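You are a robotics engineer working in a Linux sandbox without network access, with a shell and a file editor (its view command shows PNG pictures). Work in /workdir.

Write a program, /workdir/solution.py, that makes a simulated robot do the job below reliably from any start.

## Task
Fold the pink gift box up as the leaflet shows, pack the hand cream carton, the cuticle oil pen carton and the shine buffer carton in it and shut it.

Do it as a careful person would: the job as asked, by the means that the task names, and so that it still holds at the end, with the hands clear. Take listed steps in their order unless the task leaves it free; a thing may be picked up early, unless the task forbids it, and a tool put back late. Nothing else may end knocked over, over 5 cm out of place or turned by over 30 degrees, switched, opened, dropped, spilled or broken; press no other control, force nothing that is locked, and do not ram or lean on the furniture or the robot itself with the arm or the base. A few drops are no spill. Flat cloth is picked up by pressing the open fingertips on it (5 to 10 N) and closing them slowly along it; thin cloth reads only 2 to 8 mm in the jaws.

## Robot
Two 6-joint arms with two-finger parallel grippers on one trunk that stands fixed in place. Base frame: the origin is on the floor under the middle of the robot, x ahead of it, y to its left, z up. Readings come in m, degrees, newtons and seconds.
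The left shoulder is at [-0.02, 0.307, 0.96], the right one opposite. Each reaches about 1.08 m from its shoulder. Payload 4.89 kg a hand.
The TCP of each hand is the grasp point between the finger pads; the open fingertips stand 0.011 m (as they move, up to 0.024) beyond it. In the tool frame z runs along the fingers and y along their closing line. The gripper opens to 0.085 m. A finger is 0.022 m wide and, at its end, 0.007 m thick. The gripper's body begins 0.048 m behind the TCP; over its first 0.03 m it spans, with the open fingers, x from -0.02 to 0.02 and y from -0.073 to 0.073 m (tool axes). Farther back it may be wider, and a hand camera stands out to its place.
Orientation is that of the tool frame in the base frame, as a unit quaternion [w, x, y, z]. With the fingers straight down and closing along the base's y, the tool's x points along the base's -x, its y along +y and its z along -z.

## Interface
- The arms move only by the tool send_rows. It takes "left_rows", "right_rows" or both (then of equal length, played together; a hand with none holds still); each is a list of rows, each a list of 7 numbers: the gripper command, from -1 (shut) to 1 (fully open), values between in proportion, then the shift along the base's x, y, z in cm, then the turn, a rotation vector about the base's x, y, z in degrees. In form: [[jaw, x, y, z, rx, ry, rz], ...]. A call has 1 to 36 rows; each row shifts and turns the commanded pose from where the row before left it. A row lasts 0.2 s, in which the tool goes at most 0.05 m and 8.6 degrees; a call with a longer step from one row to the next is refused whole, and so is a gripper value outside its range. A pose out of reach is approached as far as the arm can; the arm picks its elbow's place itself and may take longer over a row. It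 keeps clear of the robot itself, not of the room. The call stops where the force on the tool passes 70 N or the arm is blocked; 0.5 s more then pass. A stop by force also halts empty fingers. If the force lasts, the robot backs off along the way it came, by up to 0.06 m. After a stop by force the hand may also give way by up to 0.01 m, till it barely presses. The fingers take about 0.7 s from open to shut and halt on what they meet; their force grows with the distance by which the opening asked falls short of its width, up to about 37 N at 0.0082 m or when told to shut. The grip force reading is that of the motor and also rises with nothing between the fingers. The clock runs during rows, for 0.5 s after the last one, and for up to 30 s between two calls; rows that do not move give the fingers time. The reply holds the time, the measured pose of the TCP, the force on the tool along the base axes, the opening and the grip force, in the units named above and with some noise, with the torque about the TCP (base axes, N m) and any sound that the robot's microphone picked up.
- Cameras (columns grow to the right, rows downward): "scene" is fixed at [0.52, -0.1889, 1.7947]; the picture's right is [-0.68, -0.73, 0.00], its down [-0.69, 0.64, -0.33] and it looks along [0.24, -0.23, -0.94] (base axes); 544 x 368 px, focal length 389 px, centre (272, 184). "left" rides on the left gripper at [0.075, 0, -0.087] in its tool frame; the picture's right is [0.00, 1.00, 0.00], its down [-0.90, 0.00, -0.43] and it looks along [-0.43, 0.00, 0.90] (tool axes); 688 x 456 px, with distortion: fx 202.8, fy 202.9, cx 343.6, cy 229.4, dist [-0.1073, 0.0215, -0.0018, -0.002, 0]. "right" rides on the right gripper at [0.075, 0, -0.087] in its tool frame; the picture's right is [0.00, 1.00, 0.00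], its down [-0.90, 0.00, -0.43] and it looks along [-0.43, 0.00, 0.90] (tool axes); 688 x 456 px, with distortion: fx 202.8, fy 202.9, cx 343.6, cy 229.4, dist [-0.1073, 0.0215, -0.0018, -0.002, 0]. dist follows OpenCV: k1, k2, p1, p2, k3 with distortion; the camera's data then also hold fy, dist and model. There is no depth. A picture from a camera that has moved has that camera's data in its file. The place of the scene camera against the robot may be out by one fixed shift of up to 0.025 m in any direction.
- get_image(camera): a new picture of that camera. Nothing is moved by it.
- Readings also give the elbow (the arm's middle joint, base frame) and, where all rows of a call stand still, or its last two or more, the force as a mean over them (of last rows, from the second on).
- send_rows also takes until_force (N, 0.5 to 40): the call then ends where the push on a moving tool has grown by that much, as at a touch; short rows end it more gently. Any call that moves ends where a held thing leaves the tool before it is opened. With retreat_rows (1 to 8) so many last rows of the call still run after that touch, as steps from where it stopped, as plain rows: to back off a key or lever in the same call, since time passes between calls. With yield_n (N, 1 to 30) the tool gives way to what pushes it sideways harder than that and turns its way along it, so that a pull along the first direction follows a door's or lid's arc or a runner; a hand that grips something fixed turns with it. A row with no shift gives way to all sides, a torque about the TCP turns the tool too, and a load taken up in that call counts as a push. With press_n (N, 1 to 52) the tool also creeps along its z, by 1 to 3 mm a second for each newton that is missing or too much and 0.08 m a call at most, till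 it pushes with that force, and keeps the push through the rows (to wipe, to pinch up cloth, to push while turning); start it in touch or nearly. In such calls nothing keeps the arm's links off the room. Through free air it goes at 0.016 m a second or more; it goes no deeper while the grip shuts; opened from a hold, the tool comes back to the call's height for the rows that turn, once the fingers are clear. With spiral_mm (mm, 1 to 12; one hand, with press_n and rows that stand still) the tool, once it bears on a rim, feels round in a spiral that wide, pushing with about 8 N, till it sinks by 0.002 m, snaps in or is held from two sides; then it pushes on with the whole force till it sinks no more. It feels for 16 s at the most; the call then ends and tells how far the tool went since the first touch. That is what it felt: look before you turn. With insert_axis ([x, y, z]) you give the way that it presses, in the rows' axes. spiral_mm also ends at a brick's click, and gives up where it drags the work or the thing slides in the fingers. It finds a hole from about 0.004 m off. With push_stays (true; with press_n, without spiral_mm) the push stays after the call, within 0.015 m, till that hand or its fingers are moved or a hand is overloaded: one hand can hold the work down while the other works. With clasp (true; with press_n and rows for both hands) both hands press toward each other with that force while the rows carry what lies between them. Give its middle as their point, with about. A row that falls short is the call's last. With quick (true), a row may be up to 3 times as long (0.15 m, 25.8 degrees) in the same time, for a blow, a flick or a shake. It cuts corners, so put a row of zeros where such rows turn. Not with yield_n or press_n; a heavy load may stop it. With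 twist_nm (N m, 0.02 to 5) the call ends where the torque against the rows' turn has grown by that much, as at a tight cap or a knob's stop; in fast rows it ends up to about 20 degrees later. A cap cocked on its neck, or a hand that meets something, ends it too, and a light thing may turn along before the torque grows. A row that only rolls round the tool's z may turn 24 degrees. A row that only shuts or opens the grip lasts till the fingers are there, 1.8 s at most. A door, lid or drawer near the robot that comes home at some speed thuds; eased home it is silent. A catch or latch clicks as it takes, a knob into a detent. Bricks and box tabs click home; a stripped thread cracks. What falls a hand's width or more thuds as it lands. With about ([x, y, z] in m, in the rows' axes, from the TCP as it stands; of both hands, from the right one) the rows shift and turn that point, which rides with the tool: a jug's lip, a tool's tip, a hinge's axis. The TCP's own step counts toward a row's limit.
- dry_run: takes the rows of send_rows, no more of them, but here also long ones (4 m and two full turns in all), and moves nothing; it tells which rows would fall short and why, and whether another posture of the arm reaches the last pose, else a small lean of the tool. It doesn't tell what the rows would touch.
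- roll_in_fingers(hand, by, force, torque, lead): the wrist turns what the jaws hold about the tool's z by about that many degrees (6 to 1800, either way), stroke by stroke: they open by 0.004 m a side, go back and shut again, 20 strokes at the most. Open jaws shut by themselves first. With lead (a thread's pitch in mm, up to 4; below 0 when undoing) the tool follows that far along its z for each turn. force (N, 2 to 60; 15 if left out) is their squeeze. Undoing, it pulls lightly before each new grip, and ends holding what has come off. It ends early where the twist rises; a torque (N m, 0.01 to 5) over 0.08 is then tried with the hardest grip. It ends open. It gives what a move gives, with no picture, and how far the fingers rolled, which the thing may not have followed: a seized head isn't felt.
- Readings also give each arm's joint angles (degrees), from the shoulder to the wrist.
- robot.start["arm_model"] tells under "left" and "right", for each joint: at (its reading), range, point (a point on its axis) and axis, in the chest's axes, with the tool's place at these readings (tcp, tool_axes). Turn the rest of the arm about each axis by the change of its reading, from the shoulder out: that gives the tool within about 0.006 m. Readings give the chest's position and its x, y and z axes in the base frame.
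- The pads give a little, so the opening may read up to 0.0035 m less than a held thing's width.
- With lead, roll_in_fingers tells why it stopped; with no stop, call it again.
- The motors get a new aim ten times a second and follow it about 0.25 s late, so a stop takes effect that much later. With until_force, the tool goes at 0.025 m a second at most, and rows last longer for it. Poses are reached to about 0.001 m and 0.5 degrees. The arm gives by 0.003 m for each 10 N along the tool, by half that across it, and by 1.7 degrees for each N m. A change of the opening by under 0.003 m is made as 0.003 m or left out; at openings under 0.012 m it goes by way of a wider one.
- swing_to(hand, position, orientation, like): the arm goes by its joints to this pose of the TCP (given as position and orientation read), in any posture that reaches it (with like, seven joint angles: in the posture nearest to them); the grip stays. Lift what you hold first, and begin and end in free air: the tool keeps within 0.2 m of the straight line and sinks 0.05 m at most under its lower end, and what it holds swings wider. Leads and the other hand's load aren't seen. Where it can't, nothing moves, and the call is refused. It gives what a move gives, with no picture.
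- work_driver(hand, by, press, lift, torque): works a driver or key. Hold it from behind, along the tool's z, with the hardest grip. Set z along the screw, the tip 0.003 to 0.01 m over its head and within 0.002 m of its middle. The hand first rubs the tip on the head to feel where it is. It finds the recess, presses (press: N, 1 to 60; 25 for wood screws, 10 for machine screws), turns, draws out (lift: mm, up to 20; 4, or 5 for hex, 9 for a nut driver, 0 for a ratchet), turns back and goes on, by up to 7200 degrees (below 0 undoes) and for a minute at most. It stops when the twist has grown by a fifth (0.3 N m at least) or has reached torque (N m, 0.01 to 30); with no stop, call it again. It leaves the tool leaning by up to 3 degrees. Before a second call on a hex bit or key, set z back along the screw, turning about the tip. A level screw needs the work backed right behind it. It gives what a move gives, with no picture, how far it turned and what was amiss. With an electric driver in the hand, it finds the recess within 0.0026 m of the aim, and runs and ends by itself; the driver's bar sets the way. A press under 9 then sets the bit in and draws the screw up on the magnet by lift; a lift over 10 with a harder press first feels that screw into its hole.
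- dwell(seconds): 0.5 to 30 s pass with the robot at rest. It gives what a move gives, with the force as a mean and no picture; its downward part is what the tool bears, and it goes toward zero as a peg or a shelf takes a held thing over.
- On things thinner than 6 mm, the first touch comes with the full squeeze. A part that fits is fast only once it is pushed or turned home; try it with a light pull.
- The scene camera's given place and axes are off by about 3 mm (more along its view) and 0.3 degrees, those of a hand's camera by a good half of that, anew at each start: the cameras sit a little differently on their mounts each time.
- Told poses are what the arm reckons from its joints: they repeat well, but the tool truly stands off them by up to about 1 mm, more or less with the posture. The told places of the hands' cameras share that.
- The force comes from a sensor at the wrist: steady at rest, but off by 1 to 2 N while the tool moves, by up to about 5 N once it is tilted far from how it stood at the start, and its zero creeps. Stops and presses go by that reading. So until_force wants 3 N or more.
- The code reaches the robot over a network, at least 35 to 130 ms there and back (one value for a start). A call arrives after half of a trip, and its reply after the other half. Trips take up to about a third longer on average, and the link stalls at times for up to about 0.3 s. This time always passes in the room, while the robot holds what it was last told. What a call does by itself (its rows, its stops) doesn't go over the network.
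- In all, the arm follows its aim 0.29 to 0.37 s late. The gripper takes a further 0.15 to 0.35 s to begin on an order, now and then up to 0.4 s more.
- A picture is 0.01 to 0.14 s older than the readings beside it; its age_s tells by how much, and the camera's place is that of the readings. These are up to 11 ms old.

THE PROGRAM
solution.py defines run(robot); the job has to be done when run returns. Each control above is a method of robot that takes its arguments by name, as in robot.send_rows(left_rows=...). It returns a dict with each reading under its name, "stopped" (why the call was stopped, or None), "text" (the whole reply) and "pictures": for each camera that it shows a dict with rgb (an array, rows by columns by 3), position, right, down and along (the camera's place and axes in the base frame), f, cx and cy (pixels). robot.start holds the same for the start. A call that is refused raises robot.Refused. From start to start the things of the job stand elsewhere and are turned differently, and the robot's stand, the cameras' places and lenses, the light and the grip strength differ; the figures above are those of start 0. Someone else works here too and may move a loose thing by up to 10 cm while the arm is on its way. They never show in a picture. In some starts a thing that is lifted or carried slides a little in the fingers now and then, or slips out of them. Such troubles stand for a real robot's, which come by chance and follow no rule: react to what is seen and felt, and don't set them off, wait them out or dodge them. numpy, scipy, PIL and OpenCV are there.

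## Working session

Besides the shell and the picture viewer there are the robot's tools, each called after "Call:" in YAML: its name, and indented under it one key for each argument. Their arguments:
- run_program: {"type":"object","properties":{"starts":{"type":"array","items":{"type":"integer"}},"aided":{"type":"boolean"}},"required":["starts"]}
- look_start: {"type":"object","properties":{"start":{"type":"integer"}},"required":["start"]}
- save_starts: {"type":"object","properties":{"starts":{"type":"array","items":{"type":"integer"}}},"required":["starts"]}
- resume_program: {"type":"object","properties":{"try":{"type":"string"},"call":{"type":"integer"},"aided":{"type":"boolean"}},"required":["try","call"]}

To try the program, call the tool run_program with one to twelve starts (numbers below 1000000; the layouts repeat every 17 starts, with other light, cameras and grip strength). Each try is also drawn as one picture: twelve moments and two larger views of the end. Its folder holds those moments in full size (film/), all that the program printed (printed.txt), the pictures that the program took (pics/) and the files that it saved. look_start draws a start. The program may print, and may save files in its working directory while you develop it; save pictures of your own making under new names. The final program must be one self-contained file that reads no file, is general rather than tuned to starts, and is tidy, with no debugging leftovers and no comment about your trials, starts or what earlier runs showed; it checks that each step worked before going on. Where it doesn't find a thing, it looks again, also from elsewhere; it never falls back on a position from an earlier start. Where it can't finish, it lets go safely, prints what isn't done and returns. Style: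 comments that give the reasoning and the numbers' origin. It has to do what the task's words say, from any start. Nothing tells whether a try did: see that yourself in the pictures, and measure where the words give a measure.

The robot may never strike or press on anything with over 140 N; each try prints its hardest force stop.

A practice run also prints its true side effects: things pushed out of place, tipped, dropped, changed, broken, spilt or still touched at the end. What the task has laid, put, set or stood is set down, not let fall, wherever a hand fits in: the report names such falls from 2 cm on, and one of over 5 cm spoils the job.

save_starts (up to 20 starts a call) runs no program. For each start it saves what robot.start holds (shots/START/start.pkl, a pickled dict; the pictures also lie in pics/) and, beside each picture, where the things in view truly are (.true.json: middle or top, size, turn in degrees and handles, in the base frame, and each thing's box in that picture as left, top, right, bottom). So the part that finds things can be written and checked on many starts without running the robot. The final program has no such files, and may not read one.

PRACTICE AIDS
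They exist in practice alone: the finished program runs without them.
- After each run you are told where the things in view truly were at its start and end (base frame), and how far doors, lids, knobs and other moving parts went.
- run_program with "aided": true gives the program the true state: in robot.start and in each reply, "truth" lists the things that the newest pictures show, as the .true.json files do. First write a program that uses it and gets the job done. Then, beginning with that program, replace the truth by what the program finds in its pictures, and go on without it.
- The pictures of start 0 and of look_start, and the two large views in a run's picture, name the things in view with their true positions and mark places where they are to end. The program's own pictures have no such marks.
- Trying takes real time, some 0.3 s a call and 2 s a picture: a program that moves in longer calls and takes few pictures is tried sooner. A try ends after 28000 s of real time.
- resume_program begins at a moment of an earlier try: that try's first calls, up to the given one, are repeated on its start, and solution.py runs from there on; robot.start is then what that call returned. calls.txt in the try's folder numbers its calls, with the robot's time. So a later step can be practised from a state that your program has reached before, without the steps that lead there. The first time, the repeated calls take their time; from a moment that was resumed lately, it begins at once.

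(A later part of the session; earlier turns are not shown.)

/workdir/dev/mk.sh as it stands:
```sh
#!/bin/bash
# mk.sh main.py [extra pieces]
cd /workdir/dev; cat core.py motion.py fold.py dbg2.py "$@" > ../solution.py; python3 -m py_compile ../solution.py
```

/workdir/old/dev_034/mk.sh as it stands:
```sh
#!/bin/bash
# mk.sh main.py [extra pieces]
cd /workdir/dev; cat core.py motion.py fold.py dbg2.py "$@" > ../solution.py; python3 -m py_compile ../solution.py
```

```bash
cd /workdir && ls src dev2 && wc -l src/*.py && cat src/mk.sh && cat src/a_core.py
```

```text
dev2:
check.py
dbg.py
ed.py
ev.py
lk.py
m1.py
m2.py
mkres.sh
mock.py
res.py

src:
a_core.py
b_sight.py
c_hand.py
d_push.py
e_poses.py
f_job.py
mk.sh
  205 src/a_core.py
  231 src/b_sight.py
  115 src/c_hand.py
   97 src/d_push.py
  155 src/e_poses.py
  683 src/f_job.py
 1486 total
#!/bin/bash
# mk.sh [debug pieces]
cd /workdir/src; cat a_core.py b_sight.py c_hand.py d_push.py e_poses.py f_job.py "$@" > ../solution.py; python3 -m py_compile ../solution.py; wc -l ../solution.py
"""Folds the pink gift box, packs the three cartons and shuts the lid.

The flat blank is too thin to pinch off the board, so it is first pushed until its front wall overhangs the
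board's edge, where a fingertip can lever it up. Then it is folded in the leaflet's order: back and front wall,
ears, outer and inner side walls, lid wings and tuck flap. The cartons go in, and the lid is shut. After each step
the hands' cameras measure where the box stands and how its panels lie, and a step that did not take is repeated.

Lengths are in mm, angles in degrees and forces in N.
"""
import itertools
import math
import re

import cv2
import numpy as np
from scipy.spatial.transform import Rotation

# ---------------------------------------------------------------------------------------------------------------
# Geometry
# ---------------------------------------------------------------------------------------------------------------

U, V, Z = np.eye(3)

# A fingertip, from the gripper's data: its width along the tool's x and its thickness along the closing line.
PAD_WIDTH, PAD_THICK = 22.0, 7.2


def vec(*values):
    return np.array(values, float)


def unit(v):
    return v / np.linalg.norm(v)


def sin(deg):
    return np.sin(np.radians(deg))


def cos(deg):
    return np.cos(np.radians(deg))


def wrap(deg):
    return (deg + 180) % 360 - 180


def rot(axis, deg):
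    """The turn about a unit axis."""
    return cv2.Rodrigues(axis * math.radians(deg))[0]


def span(a, b, size):
    """Evenly spaced values from a to b, at most `size` apart."""
    return np.linspace(a, b, max(1, math.ceil(abs(b - a) / size)) + 1)


def aim(along, camera):
    """Tool axes with the fingers pointing along `along` and the camera on the side `camera`."""
    z = unit(along)
    x = unit(camera - z * (z @ camera))
    return np.column_stack([x, np.cross(z, x), z])


def leaning(lean, toward, camera):
    """Tool axes for fingers that point down, the wrist leaning by `lean` toward the heading `toward`."""
    return aim(-vec(sin(lean) * cos(toward), sin(lean) * sin(toward), cos(lean)), camera)


def tip_depth(gap):
    """How far the fingertips stand beyond the TCP: they ride on a 57 mm link, 24 mm shut and 11 mm open."""
    return 24.1 + math.sqrt(57.15 ** 2 - (gap / 2 - 5.9) ** 2) - 56.85


class Pose:
    """A pose of a hand: the point midway between its fingertips, its axes and its opening."""

    def __init__(self, tip, axes, gap=0.0):
        self.tip, self.axes, self.gap = tip, axes, gap

    @property
    def tcp(self):
        return self.tip - self.axes[:, 2] * tip_depth(self.gap)

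    def __add__(self, shift):
        return Pose(self.tip + shift, self.axes, self.gap)

    def __sub__(self, shift):
        return self + -shift

    def opened(self, gap):
        """The same place of the wrist with another opening."""
        return Pose(self.tcp + self.axes[:, 2] * tip_depth(gap), self.axes, gap)

    def back(self, by):
        return self - by * self.axes[:, 2]

    def on(self, side):
        """A pose planned for the right end of the box, for that end (1) or mirrored for the left one (-1)."""
        flip = vec(side, 1, 1)
        return Pose(self.tip * flip, flip[:, None] * self.axes * vec(1, side, 1), self.gap)


def touching(point, direction, axes):
    """The shut hand whose fingertips, coming in `direction`, just touch the plane through `point`."""
    x, y, _ = abs(direction @ axes)
    return Pose(point - direction * (x * PAD_WIDTH / 2 + y * PAD_THICK), axes)


def one_finger(point, direction, axes, gap, other):
    """The open hand of which one fingertip touches like that, the other finger lying toward `other`."""
    x, y, _ = abs(direction @ axes)
    across = axes[:, 1] * np.sign(axes[:, 1] @ other)
    return Pose(point - direction * (x * PAD_WIDTH + y * PAD_THICK) / 2 + across * (gap + PAD_THICK) / 2, axes, gap)


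class Frame:
    """A level frame. The box's has its origin mid floor, u to the right of the front wall and v toward the lid."""

    def __init__(self, x, y, z, yaw):
        self.origin, self.yaw, self.axes = vec(x, y, z), yaw, rot(Z, yaw)

    def point(self, p):
        return self.origin + p @ self.axes.T

    def local(self, p):
        return (p - self.origin) @ self.axes

    def pose(self, pose):
        return Pose(self.point(pose.tip), self.axes @ pose.axes, pose.gap)


# ---------------------------------------------------------------------------------------------------------------
# The things of the job. Their sizes were measured on close pictures and by touch.
# ---------------------------------------------------------------------------------------------------------------

TABLE_Z, BOARD_Z = 750.0, 758.0
BOARD_U, BOARD_V = 390.0, 210.0  # half the grey board's length and depth

# The blank's creases and ends, from the middle of its floor. The creases lie in the middle of the card.
CARD = 3.0
FLOOR_U, EAR_U, WING_U, TOP_U, INNER_U, END_U = 88.0, 85.0, 76.5, 149.0, 156.0, 215.0
FRONT_V, FLOOR_V, LID_V, TUCK_V, END_V = -111.5, 51.5, 112.5, 212.0, 267.0
HEIGHT = LID_V - FLOOR_V
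BALANCE = 53.0  # v of the flat blank's centre of area

# A colour is its hue, how far that may be off, and the saturation that parts it from the grey ground.
PINK = (348, 13, 0.115)
# Colour, length, width and thickness of each carton, in the order of packing.
CARTONS = {
    "hand cream carton": ((168, 16, 0.17), 105, 30, 18),
    "cuticle oil pen carton": ((43, 11, 0.2), 120, 22, 17),
    "shine buffer carton": ((305, 14, 0.13), 92, 28, 17),
}
SIDES = {1: "right", -1: "left"}


def blank_panels():
    """name: (parent, a point of its crease, the crease's axis, its convex outline on the flat blank)."""
    def both(half):
        return np.array(half + [(-u, v) for u, v in reversed(half)], float)

    panels = {
        "floor": (None, None, None, both([(FLOOR_U, -FLOOR_V), (FLOOR_U, FLOOR_V)])),
        "front": ("floor", -FLOOR_V * V, -U, both([(EAR_U, FRONT_V), (EAR_U, -FLOOR_V)])),
        "back": ("floor", FLOOR_V * V, U, both([(EAR_U, FLOOR_V), (EAR_U, LID_V)])),
        "lid": ("back", LID_V * V, U, both([(WING_U, LID_V), (WING_U, TUCK_V)])),
        "tuck": ("lid", TUCK_V * V, U, both([(72.5, TUCK_V), (72.5, 247), (70, 257), (63, 264.5), (53, END_V)])),
    }
    ear = [(EAR_U, 54.5), (129, 54.5), (132, 58), (132, 95), (109, 108.5), (EAR_U, 110)]
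    wing = [(WING_U, 115), (88, 117), (100, 123), (115, 136), (129, 157), (129, 186), (WING_U, 208)]
    for side, name in SIDES.items():
        for part, parent, crease, outline in (
                ("front ear", "front", EAR_U, [(u, -v) for u, v in ear]),
                ("back ear", "back", EAR_U, ear),
                ("outer", "floor", FLOOR_U, [(FLOOR_U, -52.5), (TOP_U, -52.5), (TOP_U, 52.5), (FLOOR_U, 52.5)]),
                ("top", f"{name} outer", TOP_U, [(TOP_U, -49.5), (INNER_U, -49.5), (INNER_U, 49.5), (TOP_U, 49.5)]),
                ("inner", f"{name} top", INNER_U, [(INNER_U, -49), (END_U, -46.5), (END_U, 46.5), (INNER_U, 49)]),
                ("wing", "lid", WING_U, wing)):
            panels[f"{name} {part}"] = (parent, side * crease * U, -side * V, np.array(outline) * vec(side, 1))
    return panels


PANELS = blank_panels()


def placed(angles):
    """For each panel (R, t) that takes its points from the flat blank to their place at these crease angles."""
    out = {"floor": (np.eye(3), np.zeros(3))}
    for name, (parent, point, axis, _) in PANELS.items():
        if parent:
            (R, t), turn = out[parent], rot(axis, angles.get(name, 0.0))
            out[name] = (R @ turn, t + R @ (point - turn @ point))
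    return out


def on_panel(name, u, v, angles, out=CARD / 2):
    """Where the blank's point (u, v) gets to; unless `out` says otherwise, on the box's outer face."""
    R, t = placed(angles)[name]
    return R @ vec(u, v, -out) + t


def inward(name, angles):
    """The direction in which a panel moves as it is folded further."""
    return placed(angles)[name][0][:, 2]
```

```bash
cd /workdir && cat src/b_sight.py
```

```text
# ---------------------------------------------------------------------------------------------------------------
# Seeing. The box is measured by laying the outline of its model over the pink pixels.
# ---------------------------------------------------------------------------------------------------------------

class View:
    """A picture with its colour cast and its lens's distortion taken out, enlarged twofold for finer outlines."""

    def __init__(self, picture, mount=np.zeros(6)):
        rgb = picture["rgb"].astype(np.float32)
        self.told = 1000 * np.array(picture["position"]), np.column_stack(
            [picture[name] for name in ("right", "down", "along")])
        self.remount(mount)
        size = (round(2.2 * rgb.shape[1]), round(2.2 * rgb.shape[0]))
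        self.f, self.centre = 2 * picture["f"], vec(*size) / 2
        # Most of the room is grey, so the picture's brighter half is taken as neutral, leaving out what is pinkish.
        brightness = rgb.sum(2)
        bright = cv2.blur(rgb, (5, 5))[brightness >= np.median(brightness)]
        redness = bright[:, 0] / bright[:, 1]
        rgb /= np.median(bright[redness < 1.1 * np.percentile(redness, 15)], axis=0)
        lens = [[picture["f"], 0, picture["cx"] - 0.5], [0, picture.get("fy", picture["f"]), picture["cy"] - 0.5], Z]
        plain = [[self.f, 0, self.centre[0]], [0, self.f, self.centre[1]], Z]
        maps = cv2.initUndistortRectifyMap(np.array(lens), vec(*picture.get("dist", [0] * 5)), None,
                                           np.array(plain), size, cv2.CV_32FC1)
        self.hue, self.saturation, self.value = cv2.split(
            cv2.cvtColor(cv2.remap(rgb, *maps, cv2.INTER_LINEAR), cv2.COLOR_RGB2HSV))
        self.pink = self.votes(PINK)

    def remount(self, mount):
        """Corrects the camera's told place by a shift and a turn in its own axes."""
        position, axes = self.told
        self.position, self.axes = position + axes @ mount[:3], axes @ cv2.Rodrigues(np.radians(mount[3:]))[0]

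    def pixels(self, points):
        p = (points - self.position) @ self.axes
        return self.centre + self.f * p[..., :2] / np.maximum(p[..., 2:], 20)

    def on_level(self, pixels, z):
        """Where the rays of these pixels meet the level z; far away for those that do not point down."""
        rays = np.c_[(pixels - self.centre) / self.f, np.ones(len(pixels))] @ self.axes.T
        return self.position + rays * (z - self.position[2]) / np.minimum(rays[:, 2:], -0.01)

    def votes(self, colour):
        """Per pixel 1 for this colour, -1 for another, 0 where a black gripper or the picture's edge hides it."""
        hue, width, least = colour
        off = abs(wrap(self.hue - hue))
        votes = np.clip((self.saturation * cos(off) / least - 1) / 0.6, -1, 1)
        votes[(off - width) * self.saturation > 2.5] = -1  # the paler a pixel, the less certain its hue
        votes[(self.value < 0.12) | (self.value < 0.36) & (self.saturation < 0.3)] = 0
        return votes

    def patches(self, votes, z):
        """The patches with votes in favour, as rectangles on the level z: (middle, long side, short side, heading)."""
        found = []
        for contour in cv2.findContours((votes > 0).astype(np.uint8), cv2.RETR_EXTERNAL, cv2.CHAIN_APPROX_SIMPLE)[0]:
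            if cv2.contourArea(contour) > 60:
                middle, (a, b), heading = cv2.minAreaRect(self.on_level(contour[:, 0], z)[:, :2].astype(np.float32))
                found.append((vec(*middle, z), max(a, b), min(a, b), heading if a > b else heading + 90))
        return found


def search(score, guess, spread, rounds=30):
    """The best-scoring values near a guess: each round draws from the scatter of the last round's best quarter."""
    rng, mean, scatter = np.random.default_rng(0), np.array(guess, float), np.diag(np.square(spread))
    for _ in range(rounds):
        moves = rng.multivariate_normal(0 * mean, scatter, 12 + 4 * len(mean))
        best = moves[np.argsort([-score(mean + move) for move in moves])[:len(moves) // 4]]
        mean, scatter = mean + best.mean(0), 0.65 * scatter + 0.35 * best.T @ best / len(best)
    return mean


def enclosed(votes, outlines):
    """The sum of the votes within convex outlines."""
    corners = np.vstack(outlines)
    low = np.clip(corners.min(0), 0, votes.shape[::-1]).astype(int)
    high = np.clip(corners.max(0) + 2, 0, votes.shape[::-1]).astype(int)
    if (high <= low).any():
        return 0.0
    part = votes[low[1]:high[1], low[0]:high[0]]
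    mask = np.zeros(part.shape, np.uint8)
    for outline in outlines:
        cv2.fillConvexPoly(mask, np.round((outline - low) * 16).astype(np.int32), 1, shift=4)
    return cv2.mean(part, mask)[0] * cv2.countNonZero(mask)


def box_outlines(view, frame, panels):
    """The panels in a picture, each with the face that it turns to the camera."""
    eye, outlines = frame.local(view.position), []
    for name, (R, t) in panels.items():
        face = np.sign((eye - t) @ R[:, 2]) * CARD / 2 * R[:, 2]
        outlines.append(view.pixels(frame.point(PANELS[name][3] @ R[:, :2].T + t + face)))
    return outlines


def agreement(views, frame, angles):
    panels = placed(angles)
    return sum(enclosed(view.pink, box_outlines(view, frame, panels)) for view in views)


def pink_share(views, frame, angles):
    """How much of the model, as far as it is not hidden, is pink indeed."""
    seen = sum(enclosed(abs(view.pink), box_outlines(view, frame, placed(angles))) for view in views)
    return (1 + agreement(views, frame, angles) / (seen + 1)) / 2


def fit_box(views, frame, angles, loose, spread):
    """The box's frame, up to about `spread` from the given one, and its angles; `loose` says how unsure they are."""
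    guess = vec(*frame.origin[:2], frame.yaw, *[angles[name] for name in loose])
    spreads = vec(spread, spread, spread / 3, *loose.values())

    def unpack(x):
        return Frame(x[0], x[1], frame.origin[2], x[2]), {**angles, **dict(zip(loose, x[3:]))}

    def score(x):
        # A pull toward the guess, slight at first, settles the angles that do not show in the outline.
        off = np.square((x - guess) / spreads)[3:]
        return agreement(views, *unpack(x)) - np.sum(15 * off + 3 * off ** 2)

    return unpack(search(score, guess, spreads))


def fit_mount(views, frame):
    """How a hand's camera truly sits: the correction with which its views agree on the flat blank's place."""
    spreads = vec(3, 3, 0.5, 1.7, 1.7, 1.7, 0.17, 0.17, 0.17)  # the blank's, then the mount's stated errors

    def score(x):
        for view in views:
            view.remount(x[3:])
        place = Frame(*(frame.origin + vec(x[0], x[1], 0)), frame.yaw + x[2])
        return agreement(views, place, {}) - 10 * np.sum((x / spreads)[3:] ** 2)

    return search(score, 0 * spreads, spreads, 45)[3:]


def spot_blank(views):
    """Roughly where the flat blank lies: the big pink patch that its outline, turned any way, covers best."""
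    for view in views:
        frames = [Frame(*(middle - rot(Z, yaw) @ (BALANCE * V))[:2], BOARD_Z + CARD / 2, yaw)
                  for middle, long, _, _ in view.patches(view.pink, BOARD_Z) if 250 < long < 550
                  for yaw in range(-180, 180, 8)]
        frames.sort(key=lambda frame: -agreement([view], frame, {}))
        frames = [fit_box([view], frame, {}, {}, 20)[0] for frame in frames[:3]]
        best = max(frames, key=lambda frame: agreement([view], frame, {}), default=None)
        if best and pink_share([view], best, {}) > 0.85:
            return best
    return None


def fit_board(views, near):
    """The board's frame, v pointing away from the robot: the rectangle that is darker than the table round it."""
    along = np.linspace(-1, 1, 60)[:, None]
    sides = [(along * BOARD_U * U + s * BOARD_V * V, s * V) for s in (-1, 1)]
    sides += [(along[::2] * BOARD_V * V + s * BOARD_U * U, s * U) for s in (-1, 1)]
    rim = np.vstack([points for points, _ in sides])
    outward = np.vstack([points * 0 + normal for points, normal in sides])
    # Only grey counts: neither the things on the board nor the black grippers or the dark pad under its edge.
    greys = [np.where((view.saturation < 0.14) & (view.value > 0.4), cv2.blur(view.value, (3, 3)), np.nan)
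             for view in views]

    def contrast(x, reach):
        points = Frame(x[0], x[1], BOARD_Z, x[2]).point(
            rim + np.multiply.outer([reach, -reach, reach / 3, -reach / 3], outward))
        total = 0.0
        for view, grey in zip(views, greys):
            seen = cv2.remap(grey, view.pixels(points).astype(np.float32), None, cv2.INTER_NEAREST, borderValue=np.nan)
            total += np.nansum(np.clip(seen[::2] - seen[1::2], -0.08, 0.08))
        return total

    grid = [(near[0] + x, near[1] + y, yaw) for x in range(-150, 151, 15) for y in range(-240, 241, 15)
            for yaw in range(-99, -80, 3)]
    x = max(grid, key=lambda x: contrast(x, 20))
    x = search(lambda x: contrast(x, 15), x, (8, 8, 1.5), 10)
    x = search(lambda x: contrast(x, 6), x, (3, 3, 0.5), 15)
    return Frame(x[0], x[1], BOARD_Z, x[2])


class Carton:
    """A carton at a place. Its axes are along it, across it and up; it lies flat unless its width says otherwise."""

    def __init__(self, name, middle, axes, width=None):
        self.name, self.middle, self.axes, self.along = name, middle, axes, axes[:, 0]
        self.colour, self.length, wide, self.thick = CARTONS[name]
        on_edge = width and width < (wide + self.thick) / 2
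        self.width, self.height = (self.thick, wide) if on_edge else (wide, self.thick)
        self.match = 0.0  # its outline's overlap with its colour, from 0 to 1

    def line(self):
        return self.middle + np.linspace(-0.5, 0.5, 7)[:, None] * self.length * self.along

    def corners(self, margin=0):
        half = vec(self.length, self.width, self.height) / 2 + margin * vec(1, 1, 0)
        return self.middle + half * list(itertools.product((-1, 1), repeat=3)) @ self.axes.T

    def votes(self, view):
        """Its colour's votes, with its white lettering (8 mm high) bridged and the glare on its gloss left out."""
        size = int(np.clip(8 * view.f / (view.position[2] - self.middle[2]), 5, 31))
        votes = cv2.morphologyEx(view.votes(self.colour), cv2.MORPH_CLOSE, np.ones((size | 1, size | 1)))
        return np.where(view.value > 1.25, np.maximum(votes, 0), votes)

    def fitted(self, view, votes, spread):
        """The carton slid and turned to where its outline covers its colour best."""
        def at(x):
            return Carton(self.name, self.middle + self.axes[:, :2] @ x[:2], self.axes @ rot(Z, x[2]), self.width)

        def outline(carton, margin=0):
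            return [cv2.convexHull(view.pixels(carton.corners(margin)).astype(np.float32))[:, 0]]

        best = at(search(lambda x: enclosed(votes, outline(at(x))), np.zeros(3), spread, 16))
        inside, around = (enclosed(np.maximum(votes, 0), outline(best, margin)) for margin in (0, 20))
        whole, seen = cv2.contourArea(outline(best)[0]), enclosed(abs(votes), outline(best))
        best.match = inside / (max(seen, (whole + seen) / 2) + around - inside + 1)  # what is hidden counts half
        return best


def spot_carton(name, view, ground, near=None, width=None):
    """The carton as a view shows it, or None. `ground` gives the height that it would lie on at a place, or None."""
    probe = Carton(name, vec(0, 0, BOARD_Z + 10), np.eye(3), width)
    votes, found = probe.votes(view), []
    for middle, long, short, heading in view.patches(votes, probe.middle[2]):
        if 0.35 < long / probe.length < 1.6 and 8 < short < 80 and ground(middle):
            middle[2] = ground(middle) + probe.height / 2
            spread = (6 + max(0, probe.length - long) / 2, 5, 5)
            found.append(Carton(name, middle, rot(Z, heading), width).fitted(view, votes, spread))
    return best_carton(found, near)


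def best_carton(found, near):
    """The best match; of like ones, that which is nearest to where it was."""
    return max((carton for carton in found if carton and carton.match > 0.3), default=None,
               key=lambda carton: carton.match - (np.linalg.norm(carton.middle - near.middle) / 1000 if near else 0))
```

```bash
cd /workdir && cat src/c_hand.py src/d_push.py src/e_poses.py
```

```text
# ---------------------------------------------------------------------------------------------------------------
# The hands
# ---------------------------------------------------------------------------------------------------------------

class Trouble(Exception):
    """A step did not work out."""


# From the arm model: an arm reaches as long as its wrist, 280 behind the fingertips, is within 920 of its first axis.
WRIST, REACH = 280.0, 905.0


class Hand:
    """One arm with its gripper and camera. Its poses are in the base frame."""

    def __init__(self, robot, side):
        self.robot, self.side, self.name, self.reply = robot, side, SIDES[side], robot.start
        self.shoulder = vec(60, -420 * side, 960)
        self.gap = self.opening  # the opening that was last asked for
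        self.mount = np.zeros(6)
        self.duty = None  # the pose in which it keeps the box still, if it does
        self.carrying = False

    def reading(self, what):
        return np.array(self.reply[f"{self.name}_{what}"])

    @property
    def opening(self):
        return 1000 * self.reading("finger_gap")

    @property
    def pose(self):
        w, x, y, z = self.reading("orientation")
        axes = Rotation.from_quat([x, y, z, w]).as_matrix()
        return Pose(1000 * self.reading("position") + axes[:, 2] * tip_depth(self.gap), axes, self.gap)

    def reaches(self, pose):
        return np.linalg.norm(pose.back(WRIST).tip - self.shoulder) < REACH

    def view(self):
        return View(self.robot.get_image(camera=self.name)["pictures"][self.name], self.mount)

    def legs(self, path, pace):
        """For each pose of the path, the rows of at most `pace` mm and 8 degrees that lead on to it."""
        legs = []
        for last, pose in zip([self.pose, *path], path):
            shift = pose.tcp - last.tcp
            turn = np.degrees(Rotation.from_matrix(pose.axes @ last.axes.T).as_rotvec())
            count = max(1, math.ceil(np.linalg.norm(shift) / pace), math.ceil(np.linalg.norm(turn) / 8))
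            legs.append([[float(x) for x in (gap / 42.5 - 1, *shift / count / 10, *turn / count)]
                         for gap in np.linspace(last.gap, pose.gap, count + 1)[1:]])
        return legs

    def still(self, count, gap):
        return [[float(gap) / 42.5 - 1] + [0.0] * 6] * count

    def send(self, rows, **options):
        """Plays the rows, 36 to a call. Tells why they were stopped, if they were, and in which row."""
        for first in range(0, len(rows), 36):
            part = rows[first:first + 36]
            try:
                self.reply = self.robot.send_rows(**{f"{self.name}_rows": part}, **options)
            except self.robot.Refused as refusal:
                raise Trouble(f"a move of the {self.name} hand was refused: {refusal}") from refusal
            stopped = self.reply["stopped"]
            row = re.search(r"row (\d+)", stopped or "")
            played = min(int(row[1]), len(part)) if row else len(part)
            self.gap = (part[played - 1][0] + 1) * 42.5
            if "out of reach" in self.reply["text"]:
                raise Trouble(f"a place was out of the {self.name} hand's reach")
            if stopped:
                return stopped, first + played
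        return None, len(rows)

    def follow(self, path, pace, **options):
        """Goes through the path. Tells why it was stopped, if it was."""
        for _ in range(5):
            legs = self.legs(path, pace)
            stopped, row = self.send(sum(legs, []), **options)
            # A panel that passes between the fingers counts as held, and the call ends where it comes free.
            if self.carrying or "left the tool" not in (stopped or ""):
                break
            path = path[np.searchsorted(np.cumsum([len(leg) for leg in legs]), row):]
        return stopped

    def move(self, *path, pace=40):
        stopped = self.follow(path, pace)
        if stopped:
            raise Trouble(f"the {self.name} hand did not get to its place: {stopped}")

    def feel(self, *path, force, pace=5):
        """Follows the path until the hand meets something with that force. Tells whether it did."""
        return bool(self.follow(path, pace, until_force=force))

    def press(self, direction, force, rows, path=(), stay=False):
        """Pushes in `direction` with `force`: for so many rows where it is, then along `path`."""
        stopped, _ = self.send(sum(self.legs(path, 3), self.still(rows, self.gap)), press_n=force,
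                               insert_axis=[float(x) for x in direction], push_stays=stay)
        if stopped:
            raise Trouble(f"the {self.name} hand was stopped while pressing: {stopped}")

    def grip(self, gap):
        self.send(self.still(1, gap))

    def wait(self, seconds):
        self.reply = self.robot.dwell(seconds=seconds)

    def heard(self, sound):
        return sound in (self.reply.get("heard") or "")

    def holds(self):
        """Empty jaws come to within about 1 mm of the opening asked for."""
        return self.opening > self.gap + 2.3


# ---------------------------------------------------------------------------------------------------------------
# Pushing the flat blank about. Points of the plane are complex numbers here.
# ---------------------------------------------------------------------------------------------------------------

# Points on the right half's edges where a fingertip has room, with the direction into the card.
EDGES = [(15 + END_V * 1j, -1j), (40 + END_V * 1j, -1j), (72.5 + 232j, -1), (129 + 172j, -1), (132 + 80j, -1),
         (192 + 47.5j, -1j), (END_U + 32j, -1), (END_U, -1), (END_U - 32j, -1), (192 - 47.5j, 1j), (132 - 80j, -1),
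         (68 + FRONT_V * 1j, 1j), (28 + FRONT_V * 1j, 1j)]
EDGES += [(-np.conj(point), -np.conj(normal)) for point, normal in EDGES]
# The blank's mean distance from its balance point: the arm at which friction resists its turning.
FRICTION_ARM = 135.0
PUSH_LENGTHS = vec(0, 3, 6, 10, 15, 22, 30, 42, 56, 72, 90, 110, 135, 160)


def flat(p):
    return p[..., 0] + 1j * p[..., 1]


def clearance_map():
    """The distance from the flat blank, on a grid of 2 mm with the middle of its floor at [250, 250]."""
    free = np.ones((500, 500), np.uint8)
    for _, _, _, outline in PANELS.values():
        cv2.fillConvexPoly(free, np.round(outline / 2 + 250).astype(np.int32), 0)
    return 2 * cv2.distanceTransform(free, cv2.DIST_L2, 5)


CLEARANCE = clearance_map()


def clearance(points):
    """How far points, given in the blank's frame, are from it."""
    return CLEARANCE[tuple(np.clip(part / 2 + 250, 0, 499).astype(int) for part in (points.imag, points.real))]


def plan_push(blank, station, board, obstacles, hands):
    """The first of up to three pushes that bring the blank nearest to the station.

    A fingertip that pushes within 20 degrees of an edge's normal does not slide on it (the friction is about 0.6).
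    The blank then moves along the force and turns by the force's moment over FRICTION_ARM squared.
    Gives the hand and, along the way, the point of contact with the direction into the card; None if nothing helps.
    """
    arms, normals = np.repeat(np.array(EDGES), 3, axis=0).T[..., None]
    arms = arms - BALANCE * 1j
    forces = normals * np.exp(1j * np.radians(np.tile([-20, 0, 20], len(EDGES))))[:, None]
    spins = (arms.conj() * forces).imag / FRICTION_ARM ** 2 + 1e-9
    turns = np.exp(1j * spins * PUSH_LENGTHS / abs(forces + 1j * spins * arms))
    shifts = forces * (turns - 1) / (1j * spins)

    start, heading = flat(blank.point(BALANCE * V)), flat(blank.axes[:, 0])
    goal, goal_heading = flat(station.point(BALANCE * V)), flat(station.axes[:, 0])
    tips = vec(END_U, -END_U, END_U, -END_U, 63, -63) + 1j * (vec(47, 47, -47, -47, END_V, END_V) - BALANCE)

    def on_board(points):
        return (points - flat(board.origin)) / flat(board.axes[:, 0])

    def room(place, facing):
        """How far the blank keeps from the cartons, and from the leaflet that stands just behind the board."""
        rear = on_board(place[..., None] + facing[..., None] * tips).imag.max(-1)
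        near = clearance((obstacles - place[..., None]) / facing[..., None] + BALANCE * 1j).min(-1, initial=99)
        return np.minimum(near, BOARD_V + 20 - rear)

    least_room = min(14, room(np.array(start), np.array(heading)) - 2)
    least_depth = min(90 - BOARD_V, on_board(start).imag - 2)  # or it might tip over the board's front edge
    places, facings, costs, firsts = np.array([start]), np.array([heading]), np.zeros(1), None
    best_cost, best = np.inf, None
    for _ in range(3):
        place = places[:, None, None] + facings[:, None, None] * shifts
        facing = facings[:, None, None] * turns
        finger = place + facing * (arms - 15 * normals)
        # Each hand keeps to its own side, clear of the other one; upright it reaches 10 mm less than REACH.
        right = finger[..., :1].imag < goal.imag
        fine = abs(finger - np.where(right, flat(hands[1].shoulder), flat(hands[-1].shoulder))) < REACH - 10
        fine &= abs(finger[..., None] - obstacles).min(-1, initial=99) > 45
        fine &= (room(place, facing) > least_room) & (on_board(place).imag > least_depth)
        fine = np.logical_and.accumulate(fine, axis=2) & (PUSH_LENGTHS > 0)
        off = (place - goal) / goal_heading
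        miss = np.sqrt(np.maximum(abs(off.real) - 8, 0) ** 2 + off.imag ** 2
                       + (FRICTION_ARM * np.angle(facing / goal_heading)) ** 2)
        # Few and short pushes are preferred, for the model's error grows with both.
        cost = costs[:, None, None] + 4 + 0.08 * PUSH_LENGTHS + 0 * miss
        total = np.where(fine, cost + miss, np.inf)
        kept = np.unravel_index(np.argsort(total, axis=None)[:min(150, fine.sum())], total.shape)
        if not len(kept[0]):
            break
        firsts = np.column_stack(kept[1:]) if firsts is None else firsts[kept[0]]
        places, facings, costs = place[kept], facing[kept], cost[kept]
        if total[kept][0] < best_cost:
            best_cost, best = total[kept][0], firsts[0]
    if best is None:
        return None
    push, length = best
    way = start + heading * (shifts + turns * arms)[push, :length + 1]
    into = heading * (turns * normals)[push, :length + 1]
    hand = hands[1 if (way[0] - 15 * into[0]).imag < goal.imag else -1]
    return hand, [(vec(p.real, p.imag, BOARD_Z), vec(n.real, n.imag, 0)) for p, n in zip(way, into)]


# ---------------------------------------------------------------------------------------------------------------
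# Where the fingers go, in the box's frame. Poses for one end of the box are those of the right end.
#
# A crease gives with 2 to 5 N at its panel's edge and springs back to about 0.55 of its bend beyond 9 degrees, or
# to 0.63 if the bend is held for 10 s. So a panel that has to stay square is bent to 150 to 170 degrees. The blank
# weighs about 0.5 N, so one hand always keeps it still. The wrist's leans keep the gripper's linkage (64 mm wide at
# 49 mm from the tips, 130 mm at 90) and its camera off the panels and the board.
# ---------------------------------------------------------------------------------------------------------------

# Idle hands watch from two sides: the right camera is behind the front wall, so that this wall shows in outline.
REST = {-1: Pose(vec(-230, -70, 240), leaning(25, 270, -V)), 1: Pose(vec(240, 70, 240), aim(-Z, -V))}
PEEK = Pose(vec(0, -20, 125), aim(-Z, -V))  # straight down into the box
SKIM = Pose(vec(200, 60, 55), leaning(60, 0, -V))  # along the box's top, where a lid that is ajar stands out

OVERHANG = 30.0  # pressed down by the board's 8 mm, this much of the front wall tips the tuck flap up by over 50 mm
LEVER = touching(vec(-30, -98, CARD / 2), -Z, leaning(20, 270, -U))
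FLOOR_PIN = touching(vec(-10, 0, CARD / 2), -Z, leaning(38, 195, -V))
FLAP_PIN = touching(vec(-172, 0, CARD / 2), -Z, leaning(35, 180, -V))
# A side wall's top is only 10 mm wide, so the fingertips' whole end face lies across it, just clear of the lid.
WALL_PIN = Pose(vec(91.5, -25, HEIGHT), leaning(30, 345, U))
FRONT_GRIP = Pose(vec(37, -FLOOR_V, 41), leaning(34, 0, -U))


def hook_back(a):
    """Fingertips 20 mm in under the tuck flap's side. Lifting there bends the back wall's crease, the farthest."""
    angles = {"back": a, "lid": min(a, 9)}
    n = inward("tuck", angles)
    return touching(on_panel("tuck", 72.5, 236, angles), n, leaning(55, 345, -V)).back(-20) - 5 * n


def overbend_back(top):
    """From the hook's last place over the lid's outside to the back wall, which is pressed on down to `top`."""
    path = [touching(on_panel("lid", 52, 205, {"back": 130, "lid": 9}), inward("back", {"back": 135}),
                     leaning(25, 10, -V))]
    for a in span(130, top, 4):
        path.append(touching(on_panel("back", 25, 99, {"back": a}), inward("back", {"back": a}), leaning(12, 60, -V)))
    return path


def poke_front(a):
    angles = {"front": a}
    axes = leaning(np.interp(a, [110, 160], [45, 30]), 270, U)
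    return touching(on_panel("front", 35, -100, angles), inward("front", angles), axes)


def ear_sweep(wall, lean):
    """Round with an ear of a wall that stands at `lean`. The back one is pushed low, which spares its loose wall."""
    name, path = f"right {wall} ear", []
    for a in np.linspace(-38, 168, 20):
        angles = {wall: lean, name: a}
        axes, v = leaning(15, 0, -V), -FLOOR_V - 28
        if wall == "back":
            axes = (rot(U, (lean - 90) * np.interp(a, [30, 120], [1, 0]))
                    @ leaning(np.interp(a, [50, 120], [61, 40]), np.interp(a, [30, 130], [0, -35]), -V))
            v = FLOOR_V + np.interp(a, [50, 120], [28, 16])
        path.append(touching(on_panel(name, EAR_U + 36, v, angles), inward(name, angles), axes))
    return path


def nudge_back(a):
    angles = {"back": a}
    return touching(on_panel("right wing", 116, 165, angles), inward("back", angles), leaning(35, 0, Z))


def lift_side(a):
    """Under the side flap's end. Lifting there bends the outer wall's crease, the farthest."""
    angles = {"right outer": a}
    point = on_panel("right inner", 195, np.interp(a, [15, 60], [-25, 0]), angles)
    return touching(point, inward("right inner", angles), leaning(50, 0, -V))


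def roll_over():
    """One finger lays the upright flap's end level, while the other opens to the outside of the wall."""
    path = []
    for a in span(10, 90, 10):
        angles = {"right outer": 90, "right top": a}
        axes = rot(U, a * 12 / 90) @ leaning(50 - a * 35 / 90, 0, -V)
        path.append(one_finger(on_panel("right inner", 197, 0, angles), inward("right inner", angles), axes,
                               np.interp(a, [0, 60], [0, 72]), U))
    return path


def roll_down(slack):
    """That finger turns the inner wall down while the other, at first `slack` away, closes in on the outer wall.

    The hand tilts by 36 degrees meanwhile: only so does its palm get down on the wall's top to press the tabs home.
    """
    path = []
    for a in span(7.5, 90, 7.5):
        inside = on_panel("right inner", 197, 0, {"right outer": 90, "right top": 90, "right inner": a})
        width = max(FLOOR_U + CARD / 2 + np.interp(a, [0, 20, 50], [slack, 0.4 * slack, 1]) - inside[0], 12.5)
        lean, tilt = np.interp(a, [0, 45], [15, 0]), np.interp(a, [0, 80], [12, 36])
        axes, gap = rot(U, tilt) @ leaning(lean, 0, -V), width / cos(lean)
        finger = inside + vec(0, (tilt - 12) * 1.3, PAD_WIDTH / 2 * sin(tilt) * cos(a))
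        path.append(Pose(finger + axes[:, 1] * np.sign(axes[0, 1]) * gap / 2, axes, gap))
    return path


def with_side(pose, a):
    """A pose at the upright side wall, turned with that wall down to the angle a."""
    crease, turn = FLOOR_U * U, rot(V, 90 - a)
    return Pose(crease + turn @ (pose.tip - crease), turn @ pose.axes, pose.gap)


def wing_sweep(a):
    """One finger takes the wing round; past square the other backs the lid, which would give way otherwise."""
    angles, axes = {"back": 90, "right wing": a}, leaning(70, 0, Z)
    point = on_panel("right wing", WING_U + np.interp(a, [110, 170], [42, 32]), 168, angles)
    n = inward("right wing", angles)
    to_lid = FLOOR_V + 2 - one_finger(point, n, axes, 0, V).tip[1] + np.interp(a, [100, 130], [12, 0])
    return one_finger(point, n, axes, 50 if a < 90 else min(50, to_lid), V)


def pinch_tuck(lid, tuck):
    point = on_panel("tuck", 0, TUCK_V + 26, {"back": 90, "lid": lid, "tuck": tuck}, out=0)
    return Pose(point, rot(U, lid + tuck) @ aim(-Z, U))


# Picking: the wrist leans toward the shoulder for reach, and the fingers take only the carton's upper half.
PITCH, GRIP_HEIGHT = 18.0, 10.0
SQUEEZE = 4.5  # asking for this much less than its width gives 8 to 16 N, which a light carton bears


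def over_box(v, z, gap):
    """A carton on its way down. Near the front wall the wrist leans back, to keep the linkage off that wall."""
    return Pose(vec(0, v, z), rot(U, np.interp(v, [-25, -8], [-15, 0])) @ leaning(PITCH, 0, U), gap)


def shove(u, v):
    """Two fingertips, 40 apart so that it stays square, at the front face of a carton on the box's floor."""
    return Pose(vec(u, v - PAD_WIDTH / 2, 7), leaning(np.interp(v, [-19, 20], [8, -5]), 90, -V), 40)


def pull_lid(a):
    """Behind the lid: at its edge while it leans back, then on its outside. The wrist leans for reach."""
    angles, axes = {"back": 90, "lid": a}, leaning(22, 340, -V)
    if a < 0:
        return touching(on_panel("lid", 10, TUCK_V, angles) - 20 * Z, -V, axes)
    return touching(on_panel("lid", 10, TUCK_V - 20, angles), inward("lid", angles), axes)


def wrap_corner(lid, tuck):
    """One fingertip on the lid and one on the tuck flap, which sets both their angles."""
    angles = {"back": 90, "lid": lid, "tuck": tuck}
    rear, front = on_panel("lid", 0, TUCK_V - 22, angles), on_panel("tuck", 0, TUCK_V + 35, angles)
    return Pose((rear + front) / 2, aim(np.cross(rear - front, U), U), np.linalg.norm(rear - front))


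def push_lid(a):
    """The rear finger stays on the lid; the front one opens away from the flap, out over the front wall."""
    angles = {"back": 90, "lid": a}
    axes = leaning(np.interp(a, [66, 86], [22, 10]), 270, U)
    return one_finger(on_panel("lid", 0, TUCK_V - 22, angles), inward("lid", angles), axes, 62, -V)
```

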